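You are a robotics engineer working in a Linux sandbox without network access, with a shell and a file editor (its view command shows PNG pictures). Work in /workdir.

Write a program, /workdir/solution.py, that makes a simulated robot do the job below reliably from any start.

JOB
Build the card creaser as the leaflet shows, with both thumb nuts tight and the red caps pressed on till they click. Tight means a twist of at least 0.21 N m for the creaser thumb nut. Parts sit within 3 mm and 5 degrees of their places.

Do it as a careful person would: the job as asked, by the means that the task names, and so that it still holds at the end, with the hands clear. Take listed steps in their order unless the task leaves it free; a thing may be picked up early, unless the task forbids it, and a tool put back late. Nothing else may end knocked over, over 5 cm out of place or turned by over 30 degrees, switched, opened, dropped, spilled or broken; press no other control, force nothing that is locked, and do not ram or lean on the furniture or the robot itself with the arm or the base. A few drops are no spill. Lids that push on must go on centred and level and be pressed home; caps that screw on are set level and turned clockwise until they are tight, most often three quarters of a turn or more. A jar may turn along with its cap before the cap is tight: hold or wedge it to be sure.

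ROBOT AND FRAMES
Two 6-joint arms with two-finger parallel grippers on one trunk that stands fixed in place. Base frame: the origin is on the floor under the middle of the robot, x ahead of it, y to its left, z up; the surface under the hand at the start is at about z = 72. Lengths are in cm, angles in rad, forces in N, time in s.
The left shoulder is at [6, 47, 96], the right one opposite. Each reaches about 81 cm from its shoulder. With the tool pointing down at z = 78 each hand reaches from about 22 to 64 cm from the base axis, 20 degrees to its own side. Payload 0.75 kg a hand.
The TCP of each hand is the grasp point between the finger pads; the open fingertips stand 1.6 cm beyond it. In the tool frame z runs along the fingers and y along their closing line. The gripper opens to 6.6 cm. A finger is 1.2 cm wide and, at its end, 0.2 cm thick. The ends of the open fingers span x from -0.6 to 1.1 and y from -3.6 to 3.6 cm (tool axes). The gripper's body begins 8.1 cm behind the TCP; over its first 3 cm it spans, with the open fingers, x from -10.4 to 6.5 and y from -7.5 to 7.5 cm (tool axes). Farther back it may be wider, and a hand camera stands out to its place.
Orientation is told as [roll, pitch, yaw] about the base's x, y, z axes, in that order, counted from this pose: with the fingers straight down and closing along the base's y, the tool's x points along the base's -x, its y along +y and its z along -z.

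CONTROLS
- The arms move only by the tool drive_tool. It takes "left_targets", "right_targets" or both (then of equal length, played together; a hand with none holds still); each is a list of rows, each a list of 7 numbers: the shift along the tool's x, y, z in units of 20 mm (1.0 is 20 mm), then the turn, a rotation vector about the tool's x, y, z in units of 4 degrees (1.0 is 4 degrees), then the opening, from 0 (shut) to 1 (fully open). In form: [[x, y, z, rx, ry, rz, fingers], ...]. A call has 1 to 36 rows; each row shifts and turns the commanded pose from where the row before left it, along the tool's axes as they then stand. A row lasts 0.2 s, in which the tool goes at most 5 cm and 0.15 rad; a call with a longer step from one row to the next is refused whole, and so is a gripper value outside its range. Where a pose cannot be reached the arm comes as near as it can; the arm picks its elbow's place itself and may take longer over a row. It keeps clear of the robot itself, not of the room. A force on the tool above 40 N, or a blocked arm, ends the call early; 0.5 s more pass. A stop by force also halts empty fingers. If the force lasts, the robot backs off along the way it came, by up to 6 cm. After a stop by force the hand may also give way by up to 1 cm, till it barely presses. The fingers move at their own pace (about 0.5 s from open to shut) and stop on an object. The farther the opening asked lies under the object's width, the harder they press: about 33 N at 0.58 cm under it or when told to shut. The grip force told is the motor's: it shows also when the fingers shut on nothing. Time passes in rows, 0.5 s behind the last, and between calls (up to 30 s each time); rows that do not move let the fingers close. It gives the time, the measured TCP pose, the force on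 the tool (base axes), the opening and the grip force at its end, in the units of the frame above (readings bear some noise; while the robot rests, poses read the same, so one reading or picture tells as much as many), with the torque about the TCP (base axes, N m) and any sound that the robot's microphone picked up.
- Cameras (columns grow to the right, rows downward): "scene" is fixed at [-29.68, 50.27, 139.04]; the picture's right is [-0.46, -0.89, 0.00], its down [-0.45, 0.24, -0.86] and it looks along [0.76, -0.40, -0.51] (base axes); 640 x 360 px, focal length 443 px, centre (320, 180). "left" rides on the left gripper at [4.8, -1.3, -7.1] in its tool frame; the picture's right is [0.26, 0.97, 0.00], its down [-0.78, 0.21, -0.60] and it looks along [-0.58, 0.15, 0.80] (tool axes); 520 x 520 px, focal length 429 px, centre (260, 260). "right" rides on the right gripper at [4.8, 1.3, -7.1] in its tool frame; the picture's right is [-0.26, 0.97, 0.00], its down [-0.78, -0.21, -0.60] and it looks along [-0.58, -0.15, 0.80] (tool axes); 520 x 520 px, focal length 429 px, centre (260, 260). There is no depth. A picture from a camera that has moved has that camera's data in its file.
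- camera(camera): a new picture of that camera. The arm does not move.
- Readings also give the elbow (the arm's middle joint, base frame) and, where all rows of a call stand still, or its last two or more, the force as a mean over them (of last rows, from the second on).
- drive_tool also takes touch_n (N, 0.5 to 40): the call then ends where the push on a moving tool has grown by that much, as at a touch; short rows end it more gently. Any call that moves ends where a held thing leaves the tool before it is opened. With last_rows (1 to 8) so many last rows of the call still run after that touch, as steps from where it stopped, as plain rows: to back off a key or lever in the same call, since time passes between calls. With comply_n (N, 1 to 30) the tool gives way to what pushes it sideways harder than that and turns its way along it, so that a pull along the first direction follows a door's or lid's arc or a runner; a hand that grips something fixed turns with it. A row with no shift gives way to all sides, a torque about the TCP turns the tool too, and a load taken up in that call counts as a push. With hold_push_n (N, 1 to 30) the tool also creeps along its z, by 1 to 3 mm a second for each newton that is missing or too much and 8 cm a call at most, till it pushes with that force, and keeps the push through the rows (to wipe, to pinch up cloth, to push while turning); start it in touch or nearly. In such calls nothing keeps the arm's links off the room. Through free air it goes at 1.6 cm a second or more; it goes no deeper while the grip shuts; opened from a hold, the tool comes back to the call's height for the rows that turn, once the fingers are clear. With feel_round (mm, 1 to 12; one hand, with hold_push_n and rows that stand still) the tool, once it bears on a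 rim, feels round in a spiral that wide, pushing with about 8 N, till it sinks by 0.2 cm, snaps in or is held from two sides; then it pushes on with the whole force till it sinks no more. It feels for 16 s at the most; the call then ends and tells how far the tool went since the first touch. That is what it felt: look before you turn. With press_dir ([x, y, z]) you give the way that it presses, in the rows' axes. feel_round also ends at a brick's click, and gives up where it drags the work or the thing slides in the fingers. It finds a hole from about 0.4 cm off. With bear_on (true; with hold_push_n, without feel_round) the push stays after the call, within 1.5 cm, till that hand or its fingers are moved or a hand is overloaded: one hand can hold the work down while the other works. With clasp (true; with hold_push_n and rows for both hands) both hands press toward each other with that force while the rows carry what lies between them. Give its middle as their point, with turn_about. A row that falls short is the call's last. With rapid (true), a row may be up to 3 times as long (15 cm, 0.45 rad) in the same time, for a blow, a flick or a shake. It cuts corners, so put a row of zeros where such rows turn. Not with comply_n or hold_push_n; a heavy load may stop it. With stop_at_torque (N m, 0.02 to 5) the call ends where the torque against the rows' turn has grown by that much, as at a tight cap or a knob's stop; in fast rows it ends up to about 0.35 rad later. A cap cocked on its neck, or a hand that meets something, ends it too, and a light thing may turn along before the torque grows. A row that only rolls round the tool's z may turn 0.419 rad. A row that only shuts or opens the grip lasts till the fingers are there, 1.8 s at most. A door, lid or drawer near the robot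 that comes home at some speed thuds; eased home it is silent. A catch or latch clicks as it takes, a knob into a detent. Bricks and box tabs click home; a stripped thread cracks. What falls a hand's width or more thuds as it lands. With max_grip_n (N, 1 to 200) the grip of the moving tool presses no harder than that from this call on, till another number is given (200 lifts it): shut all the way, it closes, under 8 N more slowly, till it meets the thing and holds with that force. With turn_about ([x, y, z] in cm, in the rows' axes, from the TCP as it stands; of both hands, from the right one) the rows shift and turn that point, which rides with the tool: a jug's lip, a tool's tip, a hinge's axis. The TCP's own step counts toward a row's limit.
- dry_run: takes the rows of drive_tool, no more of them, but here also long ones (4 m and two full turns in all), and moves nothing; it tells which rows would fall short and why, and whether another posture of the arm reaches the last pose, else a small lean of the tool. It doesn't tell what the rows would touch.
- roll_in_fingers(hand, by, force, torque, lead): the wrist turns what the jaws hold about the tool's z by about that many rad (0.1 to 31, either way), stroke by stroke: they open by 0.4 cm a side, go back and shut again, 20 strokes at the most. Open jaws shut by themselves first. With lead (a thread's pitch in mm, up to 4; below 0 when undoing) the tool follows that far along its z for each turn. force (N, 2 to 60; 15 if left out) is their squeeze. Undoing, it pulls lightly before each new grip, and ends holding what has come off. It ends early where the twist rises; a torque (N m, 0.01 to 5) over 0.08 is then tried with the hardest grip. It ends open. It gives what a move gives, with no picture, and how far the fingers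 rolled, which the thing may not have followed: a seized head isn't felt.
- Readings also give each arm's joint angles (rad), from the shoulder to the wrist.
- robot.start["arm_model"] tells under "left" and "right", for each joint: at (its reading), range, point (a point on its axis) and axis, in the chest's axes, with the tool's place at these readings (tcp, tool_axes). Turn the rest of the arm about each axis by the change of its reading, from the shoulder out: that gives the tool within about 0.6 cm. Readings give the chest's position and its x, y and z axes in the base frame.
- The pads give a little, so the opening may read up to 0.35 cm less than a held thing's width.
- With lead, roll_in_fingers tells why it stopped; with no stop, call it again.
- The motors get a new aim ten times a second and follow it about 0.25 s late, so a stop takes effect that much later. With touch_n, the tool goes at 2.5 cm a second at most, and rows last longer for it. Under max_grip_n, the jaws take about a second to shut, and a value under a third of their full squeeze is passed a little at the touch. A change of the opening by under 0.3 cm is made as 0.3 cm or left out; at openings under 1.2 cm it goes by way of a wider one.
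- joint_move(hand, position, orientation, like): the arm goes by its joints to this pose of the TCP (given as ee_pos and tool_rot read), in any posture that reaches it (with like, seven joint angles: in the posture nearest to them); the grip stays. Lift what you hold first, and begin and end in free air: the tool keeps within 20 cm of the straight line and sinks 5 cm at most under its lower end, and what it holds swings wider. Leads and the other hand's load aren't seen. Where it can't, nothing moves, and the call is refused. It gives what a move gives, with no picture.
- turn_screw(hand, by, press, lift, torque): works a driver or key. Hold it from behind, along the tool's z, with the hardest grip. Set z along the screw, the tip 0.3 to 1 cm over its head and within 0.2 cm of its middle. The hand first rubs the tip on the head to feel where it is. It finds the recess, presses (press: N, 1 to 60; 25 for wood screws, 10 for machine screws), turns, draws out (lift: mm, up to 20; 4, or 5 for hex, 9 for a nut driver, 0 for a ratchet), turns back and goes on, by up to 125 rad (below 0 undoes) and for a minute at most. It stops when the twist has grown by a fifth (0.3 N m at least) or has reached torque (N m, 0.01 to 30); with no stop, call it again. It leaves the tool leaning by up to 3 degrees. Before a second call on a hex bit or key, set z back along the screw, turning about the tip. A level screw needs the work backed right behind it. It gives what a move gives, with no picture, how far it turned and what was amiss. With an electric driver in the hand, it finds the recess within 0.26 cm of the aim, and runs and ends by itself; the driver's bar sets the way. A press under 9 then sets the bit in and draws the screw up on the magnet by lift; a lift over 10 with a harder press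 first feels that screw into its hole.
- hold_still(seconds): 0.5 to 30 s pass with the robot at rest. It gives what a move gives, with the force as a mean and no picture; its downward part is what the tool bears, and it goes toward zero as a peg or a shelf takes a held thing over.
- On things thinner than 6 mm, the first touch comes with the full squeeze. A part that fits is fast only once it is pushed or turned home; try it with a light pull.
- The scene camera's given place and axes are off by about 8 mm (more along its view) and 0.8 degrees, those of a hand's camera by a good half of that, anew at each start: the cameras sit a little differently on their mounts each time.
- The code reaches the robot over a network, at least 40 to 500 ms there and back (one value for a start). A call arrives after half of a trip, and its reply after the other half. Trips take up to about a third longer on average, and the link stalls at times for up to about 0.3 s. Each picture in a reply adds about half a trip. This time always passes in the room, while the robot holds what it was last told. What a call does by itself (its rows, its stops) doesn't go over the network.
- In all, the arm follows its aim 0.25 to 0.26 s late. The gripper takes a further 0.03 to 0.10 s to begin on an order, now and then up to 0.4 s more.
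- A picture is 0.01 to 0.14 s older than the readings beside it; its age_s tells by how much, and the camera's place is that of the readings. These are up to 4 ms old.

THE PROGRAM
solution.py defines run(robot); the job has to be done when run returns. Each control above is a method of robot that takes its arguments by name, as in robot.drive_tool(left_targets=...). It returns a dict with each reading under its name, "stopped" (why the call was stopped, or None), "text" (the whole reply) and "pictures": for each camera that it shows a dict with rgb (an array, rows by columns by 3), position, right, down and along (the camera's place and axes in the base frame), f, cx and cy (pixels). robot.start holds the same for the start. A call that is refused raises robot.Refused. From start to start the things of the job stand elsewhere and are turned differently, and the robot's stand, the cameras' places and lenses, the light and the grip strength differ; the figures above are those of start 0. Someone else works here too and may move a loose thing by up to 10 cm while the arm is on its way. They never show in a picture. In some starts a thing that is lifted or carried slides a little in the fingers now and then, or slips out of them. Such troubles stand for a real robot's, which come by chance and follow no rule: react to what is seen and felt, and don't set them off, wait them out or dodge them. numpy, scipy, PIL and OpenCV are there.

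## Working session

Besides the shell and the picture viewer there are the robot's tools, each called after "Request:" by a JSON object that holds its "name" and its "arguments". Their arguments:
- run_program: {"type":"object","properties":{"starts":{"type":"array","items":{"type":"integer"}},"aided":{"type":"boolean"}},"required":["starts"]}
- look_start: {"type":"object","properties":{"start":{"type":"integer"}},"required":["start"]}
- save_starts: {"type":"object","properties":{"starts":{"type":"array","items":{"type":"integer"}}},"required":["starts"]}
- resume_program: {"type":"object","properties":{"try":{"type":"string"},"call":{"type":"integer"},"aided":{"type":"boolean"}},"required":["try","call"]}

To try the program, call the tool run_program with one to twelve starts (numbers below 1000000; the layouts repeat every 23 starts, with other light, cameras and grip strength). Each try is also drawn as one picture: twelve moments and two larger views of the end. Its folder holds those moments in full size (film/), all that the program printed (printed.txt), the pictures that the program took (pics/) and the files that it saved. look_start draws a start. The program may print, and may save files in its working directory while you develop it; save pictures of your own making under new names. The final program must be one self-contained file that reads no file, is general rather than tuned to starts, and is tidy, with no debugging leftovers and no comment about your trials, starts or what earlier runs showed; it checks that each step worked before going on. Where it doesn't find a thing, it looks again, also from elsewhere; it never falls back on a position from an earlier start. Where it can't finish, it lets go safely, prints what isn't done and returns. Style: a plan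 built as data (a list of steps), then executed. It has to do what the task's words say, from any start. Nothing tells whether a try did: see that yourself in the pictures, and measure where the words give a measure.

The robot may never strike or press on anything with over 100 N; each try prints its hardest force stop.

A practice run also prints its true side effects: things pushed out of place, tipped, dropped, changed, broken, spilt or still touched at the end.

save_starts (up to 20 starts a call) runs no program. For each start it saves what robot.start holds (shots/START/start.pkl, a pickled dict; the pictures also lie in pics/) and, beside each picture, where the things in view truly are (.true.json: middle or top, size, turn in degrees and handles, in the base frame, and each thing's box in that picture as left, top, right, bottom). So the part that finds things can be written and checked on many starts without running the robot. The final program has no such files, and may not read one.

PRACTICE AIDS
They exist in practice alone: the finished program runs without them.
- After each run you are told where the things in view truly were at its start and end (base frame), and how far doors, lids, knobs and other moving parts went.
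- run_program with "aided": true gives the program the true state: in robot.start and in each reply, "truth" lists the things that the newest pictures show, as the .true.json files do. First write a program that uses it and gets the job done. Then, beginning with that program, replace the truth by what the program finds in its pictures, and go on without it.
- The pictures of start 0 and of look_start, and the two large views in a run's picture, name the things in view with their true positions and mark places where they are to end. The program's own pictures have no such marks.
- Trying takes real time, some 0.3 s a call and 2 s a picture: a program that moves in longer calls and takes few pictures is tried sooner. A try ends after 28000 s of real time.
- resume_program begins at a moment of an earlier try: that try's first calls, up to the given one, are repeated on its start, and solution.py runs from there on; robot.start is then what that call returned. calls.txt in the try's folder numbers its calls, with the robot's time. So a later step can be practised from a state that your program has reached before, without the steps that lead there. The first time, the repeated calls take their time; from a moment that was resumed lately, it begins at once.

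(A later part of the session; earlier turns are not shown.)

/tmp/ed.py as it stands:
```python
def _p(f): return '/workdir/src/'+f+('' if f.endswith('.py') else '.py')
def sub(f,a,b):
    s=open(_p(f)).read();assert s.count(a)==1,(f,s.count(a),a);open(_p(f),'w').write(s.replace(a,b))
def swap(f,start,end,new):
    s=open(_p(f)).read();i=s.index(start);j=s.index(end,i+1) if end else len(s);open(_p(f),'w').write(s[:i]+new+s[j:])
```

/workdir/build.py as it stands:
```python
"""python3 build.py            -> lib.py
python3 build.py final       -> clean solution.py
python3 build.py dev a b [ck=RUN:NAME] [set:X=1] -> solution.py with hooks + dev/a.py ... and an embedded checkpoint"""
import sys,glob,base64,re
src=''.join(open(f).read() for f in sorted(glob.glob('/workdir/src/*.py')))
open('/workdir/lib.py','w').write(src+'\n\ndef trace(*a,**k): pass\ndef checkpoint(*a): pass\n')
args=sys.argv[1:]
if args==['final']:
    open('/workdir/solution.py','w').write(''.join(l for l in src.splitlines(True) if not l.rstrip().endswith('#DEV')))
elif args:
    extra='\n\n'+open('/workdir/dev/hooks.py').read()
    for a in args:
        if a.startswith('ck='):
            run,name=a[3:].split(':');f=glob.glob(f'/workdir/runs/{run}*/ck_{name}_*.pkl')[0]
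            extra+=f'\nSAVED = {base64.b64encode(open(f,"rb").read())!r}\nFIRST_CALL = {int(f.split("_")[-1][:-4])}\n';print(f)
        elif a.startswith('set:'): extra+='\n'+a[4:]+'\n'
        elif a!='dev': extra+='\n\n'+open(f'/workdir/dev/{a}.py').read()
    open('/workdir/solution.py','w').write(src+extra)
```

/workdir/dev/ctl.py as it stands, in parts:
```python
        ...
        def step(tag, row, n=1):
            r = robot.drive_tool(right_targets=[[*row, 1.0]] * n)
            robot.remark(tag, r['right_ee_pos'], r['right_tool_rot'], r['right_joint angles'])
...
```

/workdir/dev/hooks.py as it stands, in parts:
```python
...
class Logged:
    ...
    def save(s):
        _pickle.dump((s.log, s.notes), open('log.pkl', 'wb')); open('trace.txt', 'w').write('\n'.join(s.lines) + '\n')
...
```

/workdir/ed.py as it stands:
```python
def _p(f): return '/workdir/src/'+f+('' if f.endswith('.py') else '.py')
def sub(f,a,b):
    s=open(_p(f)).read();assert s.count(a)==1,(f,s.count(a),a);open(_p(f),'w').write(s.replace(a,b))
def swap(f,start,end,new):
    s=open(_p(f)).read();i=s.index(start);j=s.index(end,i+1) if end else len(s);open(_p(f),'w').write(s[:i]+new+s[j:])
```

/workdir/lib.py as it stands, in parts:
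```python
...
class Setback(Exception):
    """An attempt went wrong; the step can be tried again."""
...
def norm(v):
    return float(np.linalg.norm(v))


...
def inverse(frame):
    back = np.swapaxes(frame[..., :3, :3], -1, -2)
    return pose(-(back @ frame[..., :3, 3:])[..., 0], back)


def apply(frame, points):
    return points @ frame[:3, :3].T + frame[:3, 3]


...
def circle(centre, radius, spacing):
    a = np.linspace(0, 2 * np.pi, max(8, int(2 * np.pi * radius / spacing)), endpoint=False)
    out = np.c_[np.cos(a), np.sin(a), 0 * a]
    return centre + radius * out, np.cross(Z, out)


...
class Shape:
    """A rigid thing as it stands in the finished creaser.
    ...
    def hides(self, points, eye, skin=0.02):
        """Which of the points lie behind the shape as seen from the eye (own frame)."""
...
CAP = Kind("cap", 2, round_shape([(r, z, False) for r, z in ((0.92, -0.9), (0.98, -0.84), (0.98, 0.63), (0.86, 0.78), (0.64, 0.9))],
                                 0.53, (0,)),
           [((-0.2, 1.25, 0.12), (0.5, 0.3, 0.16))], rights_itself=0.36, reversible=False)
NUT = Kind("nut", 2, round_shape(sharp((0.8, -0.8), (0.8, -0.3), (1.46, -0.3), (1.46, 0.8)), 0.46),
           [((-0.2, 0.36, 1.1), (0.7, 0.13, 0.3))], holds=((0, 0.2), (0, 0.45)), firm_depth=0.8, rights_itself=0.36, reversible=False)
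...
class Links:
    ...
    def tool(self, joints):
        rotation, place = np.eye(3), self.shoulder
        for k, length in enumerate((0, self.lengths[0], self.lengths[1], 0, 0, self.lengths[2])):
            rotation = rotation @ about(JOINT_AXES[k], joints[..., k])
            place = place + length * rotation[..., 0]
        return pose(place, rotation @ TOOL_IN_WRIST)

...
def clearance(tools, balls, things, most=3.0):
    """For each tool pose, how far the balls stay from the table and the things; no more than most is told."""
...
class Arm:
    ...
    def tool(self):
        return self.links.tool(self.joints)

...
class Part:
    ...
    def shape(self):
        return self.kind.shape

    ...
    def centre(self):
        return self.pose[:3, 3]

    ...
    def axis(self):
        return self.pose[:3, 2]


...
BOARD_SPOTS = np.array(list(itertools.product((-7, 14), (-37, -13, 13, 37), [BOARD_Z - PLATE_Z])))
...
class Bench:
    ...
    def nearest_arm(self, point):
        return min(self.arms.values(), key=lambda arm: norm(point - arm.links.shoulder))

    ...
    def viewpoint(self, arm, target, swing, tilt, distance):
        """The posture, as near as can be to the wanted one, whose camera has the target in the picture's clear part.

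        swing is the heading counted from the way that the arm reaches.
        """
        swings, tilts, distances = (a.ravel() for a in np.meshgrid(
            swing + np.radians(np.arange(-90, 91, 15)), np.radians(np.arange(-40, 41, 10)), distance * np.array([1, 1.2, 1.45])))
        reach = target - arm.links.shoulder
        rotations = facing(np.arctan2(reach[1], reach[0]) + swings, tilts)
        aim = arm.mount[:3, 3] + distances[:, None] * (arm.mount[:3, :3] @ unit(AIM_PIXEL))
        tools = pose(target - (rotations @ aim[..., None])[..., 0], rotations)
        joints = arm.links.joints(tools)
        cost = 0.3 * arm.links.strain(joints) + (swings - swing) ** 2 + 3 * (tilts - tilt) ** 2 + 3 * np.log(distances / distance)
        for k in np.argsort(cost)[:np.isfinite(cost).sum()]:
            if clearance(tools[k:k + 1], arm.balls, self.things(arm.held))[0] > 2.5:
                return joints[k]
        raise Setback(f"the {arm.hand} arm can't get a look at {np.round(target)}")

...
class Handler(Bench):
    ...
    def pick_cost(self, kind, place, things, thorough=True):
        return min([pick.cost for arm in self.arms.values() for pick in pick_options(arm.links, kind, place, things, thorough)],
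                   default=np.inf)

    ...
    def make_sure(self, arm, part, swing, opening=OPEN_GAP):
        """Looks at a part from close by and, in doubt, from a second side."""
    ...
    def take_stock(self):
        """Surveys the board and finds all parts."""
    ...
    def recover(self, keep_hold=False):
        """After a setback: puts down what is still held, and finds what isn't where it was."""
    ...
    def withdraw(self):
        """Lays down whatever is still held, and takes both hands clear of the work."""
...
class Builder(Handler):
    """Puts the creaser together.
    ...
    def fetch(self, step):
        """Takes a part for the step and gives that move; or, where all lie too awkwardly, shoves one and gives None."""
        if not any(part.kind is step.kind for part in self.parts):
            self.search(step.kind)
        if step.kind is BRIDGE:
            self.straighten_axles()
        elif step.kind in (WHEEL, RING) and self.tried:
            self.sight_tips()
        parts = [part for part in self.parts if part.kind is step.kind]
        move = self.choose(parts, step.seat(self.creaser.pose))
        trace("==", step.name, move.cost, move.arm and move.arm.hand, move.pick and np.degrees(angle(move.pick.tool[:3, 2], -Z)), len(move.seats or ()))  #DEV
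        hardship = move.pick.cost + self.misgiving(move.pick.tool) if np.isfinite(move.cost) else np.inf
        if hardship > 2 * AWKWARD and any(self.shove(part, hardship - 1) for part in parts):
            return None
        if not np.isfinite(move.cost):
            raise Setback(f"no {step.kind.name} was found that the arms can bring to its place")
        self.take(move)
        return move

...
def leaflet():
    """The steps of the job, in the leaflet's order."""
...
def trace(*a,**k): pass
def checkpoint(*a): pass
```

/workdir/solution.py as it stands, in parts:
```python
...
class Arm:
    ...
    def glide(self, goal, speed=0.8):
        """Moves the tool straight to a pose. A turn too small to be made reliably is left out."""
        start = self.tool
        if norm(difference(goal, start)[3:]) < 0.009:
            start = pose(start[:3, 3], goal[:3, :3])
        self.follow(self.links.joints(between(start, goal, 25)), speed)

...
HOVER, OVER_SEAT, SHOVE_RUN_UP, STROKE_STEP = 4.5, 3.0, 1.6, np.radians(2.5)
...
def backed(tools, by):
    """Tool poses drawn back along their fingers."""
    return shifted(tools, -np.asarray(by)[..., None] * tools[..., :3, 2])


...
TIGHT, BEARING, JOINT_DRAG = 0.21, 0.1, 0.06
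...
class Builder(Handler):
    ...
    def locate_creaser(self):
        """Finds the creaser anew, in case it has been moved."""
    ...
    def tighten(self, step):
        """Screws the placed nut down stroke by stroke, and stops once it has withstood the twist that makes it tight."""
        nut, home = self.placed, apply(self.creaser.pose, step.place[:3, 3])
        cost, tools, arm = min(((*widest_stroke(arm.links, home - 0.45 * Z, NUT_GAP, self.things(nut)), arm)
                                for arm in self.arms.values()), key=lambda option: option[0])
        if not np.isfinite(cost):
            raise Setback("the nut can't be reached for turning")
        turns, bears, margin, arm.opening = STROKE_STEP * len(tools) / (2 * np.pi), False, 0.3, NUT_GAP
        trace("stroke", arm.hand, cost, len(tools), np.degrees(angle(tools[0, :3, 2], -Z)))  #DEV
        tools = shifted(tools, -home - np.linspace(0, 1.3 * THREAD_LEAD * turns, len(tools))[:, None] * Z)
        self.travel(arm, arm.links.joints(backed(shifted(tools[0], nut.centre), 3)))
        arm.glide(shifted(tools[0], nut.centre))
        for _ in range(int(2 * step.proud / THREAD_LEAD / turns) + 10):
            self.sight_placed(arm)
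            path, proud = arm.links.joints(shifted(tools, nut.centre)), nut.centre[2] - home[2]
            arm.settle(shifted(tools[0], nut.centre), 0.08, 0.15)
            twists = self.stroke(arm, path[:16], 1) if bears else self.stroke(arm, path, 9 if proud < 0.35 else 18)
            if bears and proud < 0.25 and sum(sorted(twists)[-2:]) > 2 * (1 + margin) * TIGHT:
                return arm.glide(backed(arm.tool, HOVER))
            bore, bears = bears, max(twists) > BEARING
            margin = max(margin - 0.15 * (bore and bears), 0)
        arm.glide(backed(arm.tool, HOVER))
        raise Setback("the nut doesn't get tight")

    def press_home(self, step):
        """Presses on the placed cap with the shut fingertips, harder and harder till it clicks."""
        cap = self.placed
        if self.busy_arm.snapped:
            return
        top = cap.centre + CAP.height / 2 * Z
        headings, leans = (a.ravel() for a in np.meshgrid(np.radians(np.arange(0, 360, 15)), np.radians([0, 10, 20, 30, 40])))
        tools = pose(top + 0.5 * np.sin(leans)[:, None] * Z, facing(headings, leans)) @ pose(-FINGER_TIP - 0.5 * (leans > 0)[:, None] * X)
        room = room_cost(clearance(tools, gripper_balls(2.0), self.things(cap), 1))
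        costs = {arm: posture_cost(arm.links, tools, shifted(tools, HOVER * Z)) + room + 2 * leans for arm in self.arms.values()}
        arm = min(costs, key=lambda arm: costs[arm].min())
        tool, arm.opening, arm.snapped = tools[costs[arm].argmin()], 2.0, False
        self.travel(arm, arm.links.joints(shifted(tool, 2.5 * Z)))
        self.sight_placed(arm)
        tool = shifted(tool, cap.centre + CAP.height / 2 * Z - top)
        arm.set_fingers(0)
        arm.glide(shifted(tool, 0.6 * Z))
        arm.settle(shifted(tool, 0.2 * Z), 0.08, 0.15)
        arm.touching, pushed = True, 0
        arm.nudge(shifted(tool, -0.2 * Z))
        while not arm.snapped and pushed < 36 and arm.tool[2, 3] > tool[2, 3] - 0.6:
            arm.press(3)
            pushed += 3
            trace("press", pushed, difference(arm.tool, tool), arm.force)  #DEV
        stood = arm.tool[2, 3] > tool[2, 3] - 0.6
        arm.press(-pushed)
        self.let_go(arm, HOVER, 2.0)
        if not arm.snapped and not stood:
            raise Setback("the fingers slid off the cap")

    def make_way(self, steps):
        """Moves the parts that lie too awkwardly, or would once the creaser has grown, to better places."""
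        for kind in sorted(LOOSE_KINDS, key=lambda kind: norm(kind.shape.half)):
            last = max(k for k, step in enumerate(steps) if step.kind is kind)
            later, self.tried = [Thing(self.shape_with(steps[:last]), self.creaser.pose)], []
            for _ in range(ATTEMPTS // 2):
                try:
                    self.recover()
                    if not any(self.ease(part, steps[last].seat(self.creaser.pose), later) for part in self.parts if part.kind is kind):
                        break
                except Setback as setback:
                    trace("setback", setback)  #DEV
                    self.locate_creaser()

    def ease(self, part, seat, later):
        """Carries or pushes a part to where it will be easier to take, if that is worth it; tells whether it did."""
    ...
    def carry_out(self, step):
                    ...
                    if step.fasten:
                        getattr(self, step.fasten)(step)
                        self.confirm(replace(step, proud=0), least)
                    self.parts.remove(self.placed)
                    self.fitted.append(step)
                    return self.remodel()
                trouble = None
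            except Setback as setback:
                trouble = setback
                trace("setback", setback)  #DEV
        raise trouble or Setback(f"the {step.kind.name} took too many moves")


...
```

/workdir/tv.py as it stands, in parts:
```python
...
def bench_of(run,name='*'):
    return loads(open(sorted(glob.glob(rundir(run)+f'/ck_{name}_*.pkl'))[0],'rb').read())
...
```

View /workdir/v/a.png

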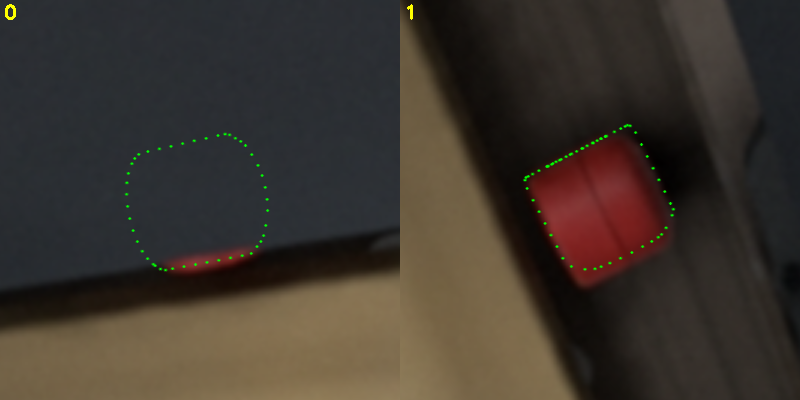

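```bash
cd /workdir; export OMP_NUM_THREADS=1; grep -n "def hides" -A26 src/b_shapes.py; grep -n "def circle" -A6 src/*.py
```

```text
87:    def hides(self, points, eye, skin=0.02):
88-        """Which of the points lie behind the shape as seen from the eye (own frame)."""
89-        way = eye - points
90-        way = np.where(np.abs(way) < 1e-9, 1e-9, way)
91-        hidden = np.zeros(len(points), bool)
92-        for low, high in self.blocks:
93-            a, b = (np.add(low, skin) - points) / way, (np.subtract(high, skin) - points) / way
94-            hidden |= np.maximum(np.minimum(a, b).max(1), 0) < np.minimum(np.maximum(a, b).min(1), 1)
95-        flat = (way[:, :2] ** 2).sum(1)
96-        for x, y, r, z0, z1 in self.drums:
97-            off = points[:, :2] - (x, y)
98-            middle = -(off * way[:, :2]).sum(1) / flat
99-            half = np.sqrt(np.maximum(middle ** 2 - ((off ** 2).sum(1) - (r - skin) ** 2) / flat, 0))
100-            a, b = (z0 + skin - points[:, 2]) / way[:, 2], (z1 - skin - points[:, 2]) / way[:, 2]
101-            hidden |= (np.maximum(np.maximum(middle - half, np.minimum(a, b)), 0)
102-                       < np.minimum(np.minimum(middle + half, np.maximum(a, b)), 1))
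103-        return hidden
104-
105-    def distance(self, points):
106-        """Distance of points (own frame) from the solid; below zero inside it."""
107-        gaps = [np.abs(points - np.add(low, high) / 2) - np.subtract(high, low) / 2 for low, high in self.blocks]
108-        for x, y, profile in self.turned:
109-            z0, z1 = profile[0][1], profile[-1][1]
110-            gaps.append(np.stack([np.hypot(points[..., 0] - x, points[..., 1] - y) - max(p[0] for p in profile),
111-                                  np.abs(points[..., 2] - (z0 + z1) / 2) - (z1 - z0) / 2], -1))
112-        return np.min([np.linalg.norm(np.maximum(g, 0), axis=-1) + np.minimum(g.max(-1), 0) for g in gaps], 0)
113-
src/b_shapes.py:10:def circle(centre, radius, spacing):
src/b_shapes.py-11-    a = np.linspace(0, 2 * np.pi, max(8, int(2 * np.pi * radius / spacing)), endpoint=False)
src/b_shapes.py-12-    out = np.c_[np.cos(a), np.sin(a), 0 * a]
src/b_shapes.py-13-    return centre + radius * out, np.cross(Z, out)
src/b_shapes.py-14-
src/b_shapes.py-15-
src/b_shapes.py-16-@dataclass
```

```bash
cd /workdir; export OMP_NUM_THREADS=1; cat > /tmp/e91.py <<'E'
from ed import *
sub('m_bench','''        for k in np.argsort(cost)[:np.isfinite(cost).sum()]:
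            if clearance(''','''        for thing, point in itertools.product(self.fixed, circle(target + 0.3 * Z, 0.9, 1)[0]):
            if thing is not self.creaser:
                back = inverse(thing.pose)
                cost += 0.5 * thing.shape.hides(apply(back, (tools @ arm.mount)[:, :3, 3]), apply(back, point))
        for k in np.argsort(cost)[:np.isfinite(cost).sum()]:
            if clearance(''')
sub('m_bench','''whose camera has the target in the picture's clear part.''','''whose camera has the target unhidden in the picture's clear part.''')
sub('p_build','''        if not np.isfinite(move.cost):
            raise Setback(f"no {step.kind.name} was found''','''        if not np.isfinite(move.cost):
            for part in parts:
                part.score = 0
            raise Setback(f"no {step.kind.name} was found''')
E
cd /tmp && python3 e91.py && cd /workdir && python3 build.py && cat > t85.py <<'E'
"""viewpoints with and without the line-of-sight term"""
from t52 import *
import time
lib.trace=lambda *a,**k:0
for run in sys.argv[1:]:
    b=bench_of(run,'stock');n=ch=0
    T=[(p.kind.name,p.centre,s,t,d) for p in b.parts for s,t,d in ((-40,5,21),(40,5,21),(0,0,21))]+[('spot',c,s,-15,34) for c in apply(b.board.pose,BOARD_SPOTS) for s in (0,50)]+[('creaser',apply(b.creaser.pose,np.array([0,y,z])),s,15,22) for y in (-7.5,2.2) for z in (.7,9) for s in (0,70,-70)]
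    for name,c,s,t,d in T:
        arm=b.nearest_arm(c);E=[]
        for on in (0,1):
            h=lib.Shape.hides
            if not on: lib.Shape.hides=lambda self,p,e,skin=0:np.zeros(len(p),bool)
            t0=time.time()
            try: E.append((arm.links.tool(b.viewpoint(arm,c,np.radians(s),np.radians(t),d))@arm.mount)[:3,3])
            except Setback: E.append(np.zeros(3))
            lib.Shape.hides=h
        n+=1
        if norm(E[0]-E[1])>.1: ch+=1;print(' ',name,c.round(0),s,E[0].round(0),'->',E[1].round(0))
    print(run,n,ch,round(time.time()-t0,3))
E
python3 t85.py 044_start58 044_start8 043_start93 043_start108
```

```text
  wheel [22. 23. 74.] 40 [10. 23. 96.] -> [14. 20. 98.]
  wheel [22. 23. 74.] 0 [13. 31. 96.] -> [15. 28. 98.]
  wheel [22.  6. 74.] 40 [10.  8. 96.] -> [15. 11. 98.]
  wheel [22.  6. 74.] 0 [15. 15. 96.] -> [18. 17. 96.]
  cap [ 21. -32.  73.] -40 [ 18. -30.  94.] -> [ 18. -29.  94.]
  cap [ 21. -32.  73.] 40 [ 18. -35.  94.] -> [ 19. -36.  94.]
  cap [ 21. -32.  73.] 0 [ 17. -33.  94.] -> [ 19. -30.  94.]
044_start58 88 7 0.005
044_start8 88 0 0.005
  nut [21.  3. 73.] 40 [ 9.  7. 95.] -> [21.  1. 94.]
  nut [21.  3. 73.] 0 [14. 14. 95.] -> [20. 16. 95.]
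043_start93 88 2 0.005
043_start108 88 0 0.005
```

```bash
cd /workdir; cat > dev/x16.py <<'E'
def run(robot):
    robot = Logged(robot)
    try:
        steps, b = leaflet(), Builder(robot)
        b.take_stock(); checkpoint(b, 'stock')
        part = min(b.parts, key=lambda p: p.centre[0] + 9 * (p.kind not in (CAP, NUT)))
        for k in range(3):
            print(part.kind.name, part.centre.round(1), part.axis.round(2), round(part.score, 2), round(b.pick_cost(part.kind, part.pose, b.fixed), 2))
            if k == 0:
                b.make_sure(b.nearest_arm(part.centre), part, 0)
            if k == 1:
                part.score = 0; b.recover(); part = b.parts[-1]
        b.withdraw()
    except Setback as e:
        print('setback', e)
    except Exception:
        _tb.print_exc(limit=-3); trace(_tb.format_exc())
    finally:
        robot.save()
E
python3 build.py dev x16
```

```text
(no output)
```

Request:
{"name": "run_program", "arguments": {"starts": [12,35,58,81,93]}}

```text
start 12: the program ran to its end; ended at 257 s after 110 calls; force stops 0; side effects: none; picture: runs/045_start12/film.png
truly, at the start (base frame, cm): steel axle middle [46.0, -21.5, 79.0], turned -90.0 degrees; steel axle middle [46.0, -27.5, 79.0], turned -90.0 degrees; creasing wheel middle [22.6, 5.4, 73.9], turned 76.0 degrees; spacer ring middle [52.4, 22.3, 73.9], turned -89.0 degrees; creasing wheel middle [22.8, 22.6, 73.9], turned -72.0 degrees; spacer ring middle [44.0, 10.6, 73.9], turned -103.0 degrees; creasing wheel middle [32.6, 11.0, 73.9], turned 94.0 degrees; spacer ring middle [40.6, 32.8, 73.9], turned 85.0 degrees; creasing wheel middle [23.6, 32.7, 73.9], turned 143.0 degrees; spacer ring middle [51.9, -1.4, 73.9], turned 104.0 degrees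; creasing wheel middle [53.1, 15.1, 73.7], turned -66.0 degrees; spacer ring middle [53.3, 30.3, 73.4], turned -127.0 degrees; post sleeve middle [25.4, -23.8, 76.8], turned 80.0 degrees; post sleeve middle [28.6, -37.3, 76.8], turned 65.0 degrees; bridge plate middle [46.5, -4.0, 73.7], turned -90.0 degrees; feed guide middle [46.0, -34.0, 77.8], turned -90.0 degrees
truly, at the end (base frame, cm): steel axle middle [46.0, -21.5, 79.0], turned -90.0 degrees; steel axle middle [46.0, -27.5, 79.0], turned -90.0 degrees; creasing wheel middle [22.6, 5.4, 73.9], turned 76.0 degrees; spacer ring middle [52.4, 22.3, 73.9], turned -89.0 degrees; creasing wheel middle [22.8, 22.6, 73.9], turned -72.0 degrees; spacer ring middle [44.0, 10.6, 73.9], turned -103.0 degrees; creasing wheel middle [32.6, 11.0, 73.9], turned 94.0 degrees; creasing wheel middle [23.6, 32.7, 73.9], turned 143.0 degrees; spacer ring middle [51.9, -1.4, 73.9], turned 104.0 degrees; creasing wheel middle [53.1, 15.1, 73.7], turned -66.0 degrees; spacer ring middle [53.3, 30.3, 73.4], turned -127.0 degrees; post sleeve middle [25.4, -23.8, 76.8], turned 80.0 degrees; post sleeve middle [28.6, -37.3, 76.8], turned 65.0 degrees; bridge plate middle [46.5, -4.0, 73.7], turned -90.0 degrees; feed guide middle [46.0, -34.0, 77.8], turned -90.0 degrees; creaser thumb nut middle [24.4, -3.4, 74.0], turned -166.0 degrees
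cap [ 20.8 -32.5  73.1] [-0.99 -0.08 -0.14] 0.89 0.93
cap [ 20.8 -32.4  73.2] [-0.99 -0.08 -0.09] 0.84 0.8
cap [ 20.8 -32.4  73. ] [-0.99 -0.08 -0.12] 0.81 0.9

start 35: the program ran to its end; ended at 233 s after 110 calls; force stops 0; side effects: none; picture: runs/045_start35/film.png
truly, at the start (base frame, cm): steel axle middle [46.0, -21.5, 79.0], turned -90.0 degrees; steel axle middle [46.0, -27.5, 79.0], turned -90.0 degrees; creasing wheel middle [22.6, 5.4, 73.9], turned 76.0 degrees; spacer ring middle [52.4, 22.3, 73.9], turned -89.0 degrees; creasing wheel middle [22.8, 22.6, 73.9], turned -72.0 degrees; spacer ring middle [44.0, 10.6, 73.9], turned -103.0 degrees; creasing wheel middle [32.6, 11.0, 73.9], turned 94.0 degrees; spacer ring middle [40.6, 32.8, 73.9], turned 85.0 degrees; creasing wheel middle [23.6, 32.7, 73.9], turned 143.0 degrees; spacer ring middle [51.9, -1.4, 73.9], turned 104.0 degrees; creasing wheel middle [53.1, 15.1, 73.7], turned -66.0 degrees; spacer ring middle [53.3, 30.3, 73.4], turned -127.0 degrees; post sleeve middle [25.4, -23.8, 76.8], turned 80.0 degrees; post sleeve middle [28.6, -37.3, 76.8], turned 65.0 degrees; bridge plate middle [46.5, -4.0, 73.7], turned -90.0 degrees; feed guide middle [46.0, -34.0, 77.8], turned -90.0 degrees
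truly, at the end (base frame, cm): steel axle middle [46.0, -21.5, 79.0], turned -90.0 degrees; steel axle middle [46.0, -27.5, 79.0], turned -90.0 degrees; spacer ring middle [52.4, 22.3, 73.9], turned -89.0 degrees; creasing wheel middle [22.8, 22.6, 73.9], turned -72.0 degrees; spacer ring middle [44.0, 10.6, 73.9], turned -103.0 degrees; creasing wheel middle [32.6, 11.0, 73.9], turned 94.0 degrees; spacer ring middle [40.6, 32.8, 73.9], turned 85.0 degrees; creasing wheel middle [23.6, 32.7, 73.9], turned 143.0 degrees; spacer ring middle [51.9, -1.4, 73.9], turned 104.0 degrees; creasing wheel middle [53.1, 15.1, 73.7], turned -66.0 degrees; spacer ring middle [53.3, 30.3, 73.4], turned -127.0 degrees; post sleeve middle [28.6, -37.3, 76.8], turned 65.0 degrees; bridge plate middle [46.5, -4.0, 73.7], turned -90.0 degrees; feed guide middle [46.0, -34.0, 77.8], turned -90.0 degrees; creaser thumb nut middle [22.9, -40.3, 74.0], turned -160.0 degrees; axle cap middle [20.8, -32.5, 73.0], turned 111.0 degrees
cap [ 20.8 -32.4  73. ] [-1.   -0.1  -0.01] 0.71 1.0
cap [ 20.6 -32.4  73.1] [-1.   -0.08  0.01] 0.69 0.73
cap [ 20.7 -32.4  73.1] [-0.99 -0.09 -0.13] 0.85 1.16

start 58: the program ran to its end; ended at 238 s after 110 calls; force stops 0; side effects: none; picture: runs/045_start58/film.png
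truly, at the start (base frame, cm): steel axle middle [46.0, -21.5, 79.0], turned -90.0 degrees; steel axle middle [46.0, -27.5, 79.0], turned -90.0 degrees; creasing wheel middle [22.6, 5.4, 73.9], turned 76.0 degrees; spacer ring middle [52.4, 22.3, 73.9], turned -89.0 degrees; creasing wheel middle [22.8, 22.6, 73.9], turned -72.0 degrees; spacer ring middle [44.0, 10.6, 73.9], turned -103.0 degrees; creasing wheel middle [32.6, 11.0, 73.9], turned 94.0 degrees; spacer ring middle [40.6, 32.8, 73.9], turned 85.0 degrees; creasing wheel middle [23.6, 32.7, 73.9], turned 143.0 degrees; spacer ring middle [51.9, -1.4, 73.9], turned 104.0 degrees; creasing wheel middle [53.1, 15.1, 73.7], turned -66.0 degrees; spacer ring middle [53.3, 30.3, 73.4], turned -127.0 degrees; post sleeve middle [25.4, -23.8, 76.8], turned 80.0 degrees; post sleeve middle [28.6, -37.3, 76.8], turned 65.0 degrees; bridge plate middle [46.5, -4.0, 73.7], turned -90.0 degrees; feed guide middle [46.0, -34.0, 77.8], turned -90.0 degrees
truly, at the end (base frame, cm): steel axle middle [46.0, -21.5, 79.0], turned -90.0 degrees; steel axle middle [46.0, -27.5, 79.0], turned -90.0 degrees; spacer ring middle [52.4, 22.3, 73.9], turned -89.0 degrees; creasing wheel middle [22.8, 22.6, 73.9], turned -72.0 degrees; spacer ring middle [44.0, 10.6, 73.9], turned -103.0 degrees; creasing wheel middle [32.6, 11.0, 73.9], turned 94.0 degrees; spacer ring middle [40.6, 32.8, 73.9], turned 85.0 degrees; creasing wheel middle [23.6, 32.7, 73.9], turned 143.0 degrees; spacer ring middle [51.9, -1.4, 73.9], turned 104.0 degrees; creasing wheel middle [53.1, 15.1, 73.7], turned -66.0 degrees; spacer ring middle [53.3, 30.3, 73.4], turned -127.0 degrees; post sleeve middle [25.4, -23.8, 76.8], turned 80.0 degrees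; post sleeve middle [28.6, -37.3, 76.8], turned 65.0 degrees; bridge plate middle [46.5, -4.0, 73.7], turned -90.0 degrees; feed guide middle [46.0, -34.0, 77.8], turned -90.0 degrees; creaser thumb nut middle [24.4, -3.4, 74.0], turned -166.0 degrees
cap [ 20.8 -32.4  73.3] [-0.98 -0.09 -0.15] 0.84 0.8
cap [ 20.8 -32.3  73.5] [-0.99 -0.09 -0.11] 0.86 0.49
cap [ 20.8 -32.4  73.3] [-0.98 -0.1  -0.16] 0.89 0.69

start 81: the program ran to its end; ended at 233 s after 110 calls; force stops 0; side effects: none; picture: runs/045_start81/film.png
truly, at the start (base frame, cm): steel axle middle [46.0, -21.5, 79.0], turned -90.0 degrees; steel axle middle [46.0, -27.5, 79.0], turned -90.0 degrees; creasing wheel middle [22.6, 5.4, 73.9], turned 76.0 degrees; spacer ring middle [52.4, 22.3, 73.9], turned -89.0 degrees; creasing wheel middle [22.8, 22.6, 73.9], turned -72.0 degrees; spacer ring middle [44.0, 10.6, 73.9], turned -103.0 degrees; creasing wheel middle [32.6, 11.0, 73.9], turned 94.0 degrees; spacer ring middle [40.6, 32.8, 73.9], turned 85.0 degrees; creasing wheel middle [23.6, 32.7, 73.9], turned 143.0 degrees; spacer ring middle [51.9, -1.4, 73.9], turned 104.0 degrees; creasing wheel middle [53.1, 15.1, 73.7], turned -66.0 degrees; spacer ring middle [53.3, 30.3, 73.4], turned -127.0 degrees; post sleeve middle [25.4, -23.8, 76.8], turned 80.0 degrees; post sleeve middle [28.6, -37.3, 76.8], turned 65.0 degrees; bridge plate middle [46.5, -4.0, 73.7], turned -90.0 degrees; feed guide middle [46.0, -34.0, 77.8], turned -90.0 degrees
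truly, at the end (base frame, cm): steel axle middle [46.0, -21.5, 79.0], turned -90.0 degrees; steel axle middle [46.0, -27.5, 79.0], turned -90.0 degrees; spacer ring middle [52.4, 22.3, 73.9], turned -89.0 degrees; creasing wheel middle [22.8, 22.6, 73.9], turned -72.0 degrees; spacer ring middle [44.0, 10.6, 73.9], turned -103.0 degrees; creasing wheel middle [32.6, 11.0, 73.9], turned 94.0 degrees; spacer ring middle [40.6, 32.8, 73.9], turned 85.0 degrees; creasing wheel middle [23.6, 32.7, 73.9], turned 143.0 degrees; spacer ring middle [51.9, -1.4, 73.9], turned 104.0 degrees; creasing wheel middle [53.1, 15.1, 73.7], turned -66.0 degrees; spacer ring middle [53.3, 30.3, 73.4], turned -127.0 degrees; post sleeve middle [25.4, -23.8, 76.8], turned 80.0 degrees; post sleeve middle [28.6, -37.3, 76.8], turned 65.0 degrees; bridge plate middle [46.5, -4.0, 73.7], turned -90.0 degrees; feed guide middle [46.0, -34.0, 77.8], turned -90.0 degrees; creaser thumb nut middle [22.9, -40.3, 74.0], turned -160.0 degrees
cap [ 20.7 -32.5  73.2] [-0.98 -0.09 -0.15] 0.86 0.7
cap [ 20.8 -32.4  73.3] [-0.99 -0.09 -0.1 ] 0.84 0.9
cap [ 20.8 -32.5  73.2] [-0.99 -0.08 -0.15] 0.86 0.75

start 93: the program ran to its end; ended at 234 s after 105 calls; force stops 0; side effects: none; picture: runs/045_start93/film.png
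truly, at the start (base frame, cm): steel axle middle [46.0, -26.5, 79.0], turned -90.0 degrees; steel axle middle [46.0, -32.5, 79.0], turned -90.0 degrees; creasing wheel middle [28.0, 25.0, 73.9], turned -90.0 degrees; spacer ring middle [51.5, 23.1, 73.9], turned 19.0 degrees; creasing wheel middle [23.3, 13.7, 73.9], turned 82.0 degrees; spacer ring middle [53.2, -0.8, 73.5], turned 94.0 degrees; creasing wheel middle [23.3, -16.5, 73.9], turned -67.0 degrees; spacer ring middle [34.2, 18.0, 73.9], turned -139.0 degrees; creasing wheel middle [36.5, 25.0, 73.9], turned -90.0 degrees; spacer ring middle [45.7, 24.0, 73.9], turned -16.0 degrees; creasing wheel middle [53.0, 11.6, 73.7], turned 61.0 degrees; spacer ring middle [34.0, 5.0, 73.9], turned 73.0 degrees; post sleeve middle [51.2, -15.2, 76.8], turned -79.0 degrees; post sleeve middle [42.8, -51.4, 73.1], turned -1.0 degrees; bridge plate middle [46.5, -9.0, 73.7], turned -90.0 degrees; feed guide middle [46.0, -39.0, 77.8], turned -90.0 degrees
truly, at the end (base frame, cm): steel axle middle [46.0, -26.5, 79.0], turned -90.0 degrees; steel axle middle [46.0, -32.5, 79.0], turned -90.0 degrees; creasing wheel middle [28.0, 25.0, 73.9], turned -90.0 degrees; spacer ring middle [51.5, 23.1, 73.9], turned 19.0 degrees; creasing wheel middle [23.3, 13.7, 73.9], turned 82.0 degrees; spacer ring middle [53.2, -0.8, 73.5], turned 94.0 degrees; creasing wheel middle [23.3, -16.5, 73.9], turned -67.0 degrees; spacer ring middle [34.2, 18.0, 73.9], turned -139.0 degrees; creasing wheel middle [36.5, 25.0, 73.9], turned -90.0 degrees; spacer ring middle [45.7, 24.0, 73.9], turned -16.0 degrees; creasing wheel middle [53.0, 11.6, 73.7], turned 61.0 degrees; spacer ring middle [34.0, 5.0, 73.9], turned 73.0 degrees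; post sleeve middle [51.2, -15.2, 76.8], turned -79.0 degrees; post sleeve middle [42.8, -51.4, 73.1], turned -1.0 degrees; bridge plate middle [46.5, -9.0, 73.7], turned -90.0 degrees; feed guide middle [46.0, -39.0, 77.8], turned -90.0 degrees
nut [20.7  3.5 73.4] [-1.    0.01  0.02] 0.8 0.53
nut [20.8  3.5 73.5] [-1.   -0.01  0.01] 0.83 0.52
nut [20.8  3.4 73.6] [-1.    0.01 -0.01] 0.95 0.5
```

```bash
cd /workdir; export OMP_NUM_THREADS=1; python3 build.py final; python3 chk.py solution.py; wc solution.py; grep -n -i -E "trace|checkpoint|#|pickle|open\(|debug|trial|start [0-9]" solution.py | grep -v "# -----" | cut -c1-160; awk 'length>140' solution.py | wc -l; cat src/a_geom.py | head -40; cat src/d_links.py src/g_calibrate.py
```

```text
unknown attrs []
unused ['run'] ['apart', 'aim', 'tighten', 'run', 'worth', 'press_home', 'unpack', 'residuals']
  2195  13928 114365 solution.py
1054:    trials = [ways_to_lie(kind, seed, ground) for seed in colour_seeds(kind, views, low, high, count + 12)]
1057:        for starts in trials:
0
"""Builds the card creaser: finds each part with the hand cameras, grips it, and fits it as the leaflet shows.

Lengths are in cm and angles in rad. Poses are 4x4 matrices in the robot's base frame.
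"""
import contextlib
import copy
import functools
import itertools
from dataclasses import dataclass, field, replace

import cv2
import numpy as np
from scipy.linalg import block_diag
from scipy.spatial.transform import Rotation

X, Y, Z = np.eye(3)
HANDS = ("left", "right")
TABLE_Z, BOARD_Z, PLATE_Z = 72.0, 73.2, 75.0


class Setback(Exception):
    """An attempt went wrong; the step can be tried again."""


# ---------------------------------------------------------------- geometry

def unit(v):
    v = np.asarray(v, float)
    return v / np.maximum(np.linalg.norm(v, axis=-1, keepdims=True), 1e-12)


def norm(v):
    return float(np.linalg.norm(v))


def angle(a, b):
    return float(np.arccos(np.clip(unit(a) @ unit(b), -1, 1)))


def turn(rotvec):


# ---------------------------------------------------------------- the arm's geometry

TOOL_IN_WRIST = np.array([-Z, Y, X]).T
JOINT_AXES, MOTORS = (2, 1, 1, 0, 1, 0), [0, 1, 3, 4, 5, 6]


def about(axis, by):
    """Rotations about one of the three coordinate axes."""
    i, j = (axis + 1) % 3, (axis + 2) % 3
    out = np.zeros(np.shape(by) + (3, 3))
    out[..., axis, axis], out[..., i, i], out[..., j, j] = 1, np.cos(by), np.cos(by)
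    out[..., j, i], out[..., i, j] = np.sin(by), -np.sin(by)
    return out


class Links:
    """One arm's kinematics. Its joints are counted from the arm stretched out level along x, elbow up."""
    LOW = np.array([-2.0, -2.4, 0.45, -1.9, 0.25, -2.95])
    HIGH = np.array([2.0, -0.175, 2.5, 1.9, 2.1, 2.95])

    def __init__(self, model, chest):
        shoulder, elbow, wrist = np.array(model["point"])[[1, 3, 5]]
        self.shoulder = shoulder + chest
        self.lengths = norm(elbow - shoulder), norm(wrist - elbow), norm(model["tcp"] - wrist)
        tool = pose(np.add(model["tcp"], chest), Rotation.from_matrix(np.transpose(model["tool_axes"])).as_matrix())
        joints = self.joints(tool)
        self.signs = np.sign((self.jacobian(joints)[3:].T * np.array(model["axis"])[MOTORS]).sum(1))
        self.zeros = joints - self.signs * np.array(model["at"])[MOTORS]

    def from_readings(self, angles, position):
        """The joints that the motors' angles tell, refined by the tool's more finely read position."""
        joints = self.zeros + self.signs * np.array(angles)[MOTORS]
        return joints + np.linalg.pinv(self.jacobian(joints)[:3]) @ (position - self.tool(joints)[:3, 3])

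    def jacobian(self, joints):
        here, *moved = self.tool(joints + 1e-5 * np.eye(7, 6, -1))
        return np.array([difference(frame, here) for frame in moved]).T / 1e-5

    def tool(self, joints):
        rotation, place = np.eye(3), self.shoulder
        for k, length in enumerate((0, self.lengths[0], self.lengths[1], 0, 0, self.lengths[2])):
            rotation = rotation @ about(JOINT_AXES[k], joints[..., k])
            place = place + length * rotation[..., 0]
        return pose(place, rotation @ TOOL_IN_WRIST)

    def joints(self, tool, least_bend=0.0):
        """The joints for tool poses; a pose beyond reach is drawn in till the elbow has the least bend."""
        upper, fore, hand = self.lengths
        link = tool[..., :3, :3] @ TOOL_IN_WRIST.T
        x, y, z = np.moveaxis(tool[..., :3, 3] - hand * link[..., 0] - self.shoulder, -1, 0)
        bend = np.arccos(np.clip((x * x + y * y + z * z - upper ** 2 - fore ** 2) / (2 * upper * fore), -1, 1))
        bend = np.maximum(bend, least_bend)
        pitch = -np.arctan2(z, np.hypot(x, y)) - np.arctan2(fore * np.sin(bend), upper + fore * np.cos(bend))
        swing = np.arctan2(y, x)
        m = about(1, -pitch - bend) @ about(2, -swing) @ link
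        return np.stack([swing, pitch, bend, np.arctan2(m[..., 1, 0], -m[..., 2, 0]),
                         np.arccos(np.clip(m[..., 0, 0], -1, 1)), np.arctan2(m[..., 0, 1], m[..., 0, 2])], -1)

    def strain(self, joints):
        """How awkward postures are: near 0 when easy, infinite beyond the joints' range."""
        room = np.minimum(joints - self.LOW, self.HIGH - joints)
        cost = (np.maximum(0.3 - room, 0) ** 2).sum(-1) / 0.09 + 0.2 * joints[..., 3] ** 2 + 0.03 * joints[..., 5] ** 2
        return np.where((room > 0).all(-1), cost, np.inf)


# ---------------------------------------------------------------- finding the base and calibrating on it

MAP_STEP = 0.5
BASE_MIDDLE = np.array([-1.62, 0, 0])


def base_guesses(view, yaws):
    """Poses at which a plate of the base's size is bluer than what lies on each side of it, the likeliest first."""
    ticks, guesses = np.arange(-30, 31) * MAP_STEP, []
    around = np.stack(np.broadcast_arrays(ticks[:, None], ticks, 0), -1)
    for z in PLATE_Z + np.array([0, -2.5, 2.5]):
        ground = np.stack(np.broadcast_arrays(np.arange(10, 85, MAP_STEP)[:, None], np.arange(-60, 60, MAP_STEP), z), -1)
        colours = np.log(view.pick(view.image, view.project(ground)) + 8)
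        blueness, shown = colours[..., 2] - colours[..., 0], view.shows(ground)
        if shown.sum() < 500:
            continue
        low, high = np.percentile(blueness[shown], (10, 90))
        blueness = (np.clip((blueness - low) / (high - low) * 3 - 1.5, -1, 1) * shown).astype(np.float32)
        for yaw in yaws:
            own = (around @ turn(yaw * Z))[..., :2]
            beyond = np.abs(own) - (5.56, 9.48)
            sides = [(way * own[..., k] > 0) & (np.abs(beyond[..., k] - 1.7) < 1.2) & (beyond[..., 1 - k] < 0)
                     for k in (0, 1) for way in (1, -1)]
            plate, *sides = [cv2.filter2D(blueness, -1, area / area.sum(), borderType=cv2.BORDER_CONSTANT)
                             for area in [beyond.max(-1) < 0, *sides]]
            match = 2 * plate - np.mean(sides, 0) - np.max(sides, 0)
            best = np.unravel_index(match.argmax(), match.shape)
            guesses.append((match[best], pose(ground[best] - turn(yaw * Z) @ BASE_MIDDLE, turn(yaw * Z))))
    return [place for _, place in sorted(guesses, key=lambda guess: -guess[0])]


def sight_base(view, guesses):
    """The base's pose as one picture and a still uncertain camera pose make it out, or None."""
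    fits = []
    for lean, guess in itertools.product((0 * X, X, -X, Y, -Y), guesses):
        fit = fit_edges(BASE, nudged(guess, np.r_[0, 0, 0, 0.07 * lean]), [view], (14, 12, 10, 8, 6, 4, 3, 2, 1.5, 1),
                        (3, 3, 3, 0.1, 0.1, 0.1), spacing=7)
        if fit.count > 100 and fit.support > 0.7:
            fits.append(fit)
            if fit.support > 0.88:
                break
    return max(fits, key=lambda fit: fit.support).pose if fits else None


def finger_edges(view):
    """Points and tangents, in the tool frame, of the fingers' outline in a picture."""
    found = []
    for side in (1, -1):
        corners = finger_corners(view.gap, side)
        hull = cv2.convexHull(view.project(corners, view.arm.mount).astype(np.float32), returnPoints=False).ravel()
        found += [segment(corners[i], corners[j], 0.2) for i, j in zip(hull, np.roll(hull, 1)) if min(i, j) < 4]
    points, tangents = np.vstack([edge[0] for edge in found]), np.vstack([edge[1] for edge in found])
    seen = view.inside(view.project(points, view.arm.mount))
    return points[seen], tangents[seen]


def calibrate(arms, sightings, base, finger_reaches=()):
    """Finds the joints' offsets, the cameras' mounts and the base's pose that explain all sightings of the base.

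    A sighting is a view with the base's pose in its camera's frame. With finger_reaches the outline of the
    fingers in these views ties each mount to its tool. Gives the base's pose and each sighting's miss in pixels.
    """
    marks = np.array([(x, y, 0) for x in (-7, 4) for y in (-9, 9)] + [(0, y, POST_TOP) for y in (POST_Y, -POST_Y)])
    usual = np.r_[20, 20, 1, np.tile([0.02, 0.02, 0.02, 0.07, 0.07, 0.07, 0.4, 0.4, 0.4, 0.007, 0.007, 0.007], 2)]
    level = levelled(base, PLATE_Z)

    def unpack(x):
        own = dict(zip(arms, x[3:].reshape(2, 12)))
        return (nudged(level, np.r_[x[:2], 0, 0, 0, x[2]]),
                {arm: (own[arm][:6], nudged(arm.given_mount, own[arm][6:])) for arm in arms})

    def residuals(x, outlines):
        place, settings = unpack(x)
        misses = []
        for view, seen in sightings:
            offset, mount = settings[view.arm]
            misses.append((view.project(apply(place, marks), view.arm.links.tool(view.read + offset) @ mount)
                           - view.project(apply(seen, marks), pose())).ravel())
        for view, points, across, targets in outlines:
            misses.append(((view.project(points, settings[view.arm][1]) - targets) * across).sum(1))
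        return np.concatenate([x / usual, *misses])

    x = np.r_[0, 0, 0, np.ravel([np.r_[arm.offset, difference(arm.mount, arm.given_mount)] for arm in arms])]
    for reach in (None, *finger_reaches):
        outlines, weights = [], [np.ones(len(x) + 2 * len(marks) * len(sightings))]
        for view, _ in sightings if reach else ():
            points, tangents = finger_edges(view)
            pixels, across, offsets, strength = view.find_edges(points, tangents, reach, view.arm.mount)
            outlines.append((view, points, across, pixels + offsets[:, None] * across))
            weights.append(0.1 * strength)
        weights = np.concatenate(weights)
        scales = np.r_[np.full(len(x), 1e3), np.full(2 * len(marks) * len(sightings), 6 if reach else 300)]
        x = solve_robustly(lambda x: residuals(x, outlines), x, weights,
                           np.r_[scales, np.full(len(weights) - len(scales), reach or 1)], 2 if reach else 4)
        for arm, setting in unpack(x)[1].items():
            arm.offset, arm.mount = setting
    misses = residuals(x, [])[len(x):].reshape(len(sightings), -1)
    return unpack(x)[0], np.sqrt((misses ** 2).mean(1))
```

```bash
cd /workdir; export OMP_NUM_THREADS=1; for s in runs/043_start*; do echo -n "${s:14}:$(grep -c "snap" $s/trace.txt)/$(grep -c crack $s/trace.txt) "; done; echo; cat > /tmp/e92.py <<'E'
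from ed import *
sub('p_build','''            if bears and proud < 0.25 and sum(sorted(twists)[-2:]) > 2 * (1 + margin) * TIGHT:
                return arm.glide(backed(arm.tool, HOVER))
''','''            withstood = sum(sorted(twists)[-2:]) / 2
            if bears and proud < 0.25 and withstood > (1 + margin) * TIGHT:
                print(f"The {step.name} is tight: it withstood {withstood:.2f} N m.")
                return arm.glide(backed(arm.tool, HOVER))
''')
sub('p_build','''            raise Setback("the fingers slid off the cap")
''','''            raise Setback("the fingers slid off the cap")
        print(f"The {step.name} has clicked." if arm.snapped else f"The {step.name} bore the whole push, but no click was heard.")
''')
sub('p_build','''                    trace("setback", setback)  #DEV
                    self.locate_creaser()
''','''                    trace("setback", setback)  #DEV
                    print(f"Setback while making way: {setback}.")
                    self.locate_creaser()
''')
sub('p_build','''                trouble = setback
                trace("setback", setback)  #DEV
''','''                trouble = setback
                trace("setback", setback)  #DEV
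                print(f"Setback at the {step.name}: {setback}.")
''')
sub('h_find','''    trials = [ways''','''    candidates = [ways''')
sub('h_find','for starts in trials:','for starts in candidates:')
E
cd /tmp && python3 e92.py && cd /workdir && python3 build.py final && python3 chk.py solution.py && awk 'length>140' solution.py | wc -l; diff <(cat /tmp/src_043/*.py) <(cat src/*.py) | grep "^[<>]" | cut -c1-150; cp -r src /tmp/src_046; cp solution.py /tmp/solution_046.py
```

```text
100:0/0 101:2/0 102:2/0 103:2/0 108:2/0 93:2/0 94:2/0 95:2/0 96:2/0 97:1/0 98:2/0 99:2/0 
unknown attrs []
unused ['run'] ['tighten', 'apart', 'press_home', 'aim', 'worth', 'unpack', 'run', 'residuals']
0
>     firm_depth: how far they should go for a firm grip
>     firm_depth: float = 0.5
<            [((-0.2, 0.36, 1.1), (0.7, 0.13, 0.3))], holds=((0, 0.2), (0, 0.45)), rights_itself=0.36, reversible=False)
>            [((-0.2, 0.36, 1.1), (0.7, 0.13, 0.3))], holds=((0, 0.2), (0, 0.45)), firm_depth=0.8, rights_itself=0.36, reversible=False)
<         parts.append(Part(kind, fit.pose, edges * min(1, colour_match(kind, fit.pose, views, others) / 0.4)))
>         colour = min(1, colour_match(kind, fit.pose, views, others) / 0.4)
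>         parts.append(Part(kind, fit.pose, edges * (colour if kind is AXLE else colour ** 0.5)))
<     trials = [ways_to_lie(kind, seed, ground) for seed in colour_seeds(kind, views, low, high, count + 12)]
>     candidates = [ways_to_lie(kind, seed, ground) for seed in colour_seeds(kind, views, low, high, count + 12)]
<         for starts in trials:
>         for starts in candidates:
<         cost[fits] += 3 * max(0.5 - depth, 0) ** 2
>         cost[fits] += 3 * max(kind.firm_depth - depth, 0) ** 2
<         """The posture, as near as can be to the wanted one, whose camera has the target in the picture's clear part.
>         """The posture, as near as can be to the wanted one, whose camera has the target unhidden in the picture's clear part.
>         for thing, point in itertools.product(self.fixed, circle(target + 0.3 * Z, 0.9, 1)[0]):
>             if thing is not self.creaser:
>                 back = inverse(thing.pose)
>                 cost += 0.5 * thing.shape.hides(apply(back, (tools @ arm.mount)[:, :3, 3]), apply(back, point))
> BEARS_DOWN = 7.0
>         if arm.force[2] > BEARS_DOWN:
>             arm.press(-arm.force[2])
>             for part in parts:
>                 part.score = 0
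<             if bears and proud < 0.25 and sum(sorted(twists)[-2:]) > 2 * (1 + margin) * TIGHT:
>             withstood = sum(sorted(twists)[-2:]) / 2
>             if bears and proud < 0.25 and withstood > (1 + margin) * TIGHT:
>                 print(f"The {step.name} is tight: it withstood {withstood:.2f} N m.")
>         print(f"The {step.name} has clicked." if arm.snapped else f"The {step.name} bore the whole push, but no click was heard.")
>                     print(f"Setback while making way: {setback}.")
>                 print(f"Setback at the {step.name}: {setback}.")
```

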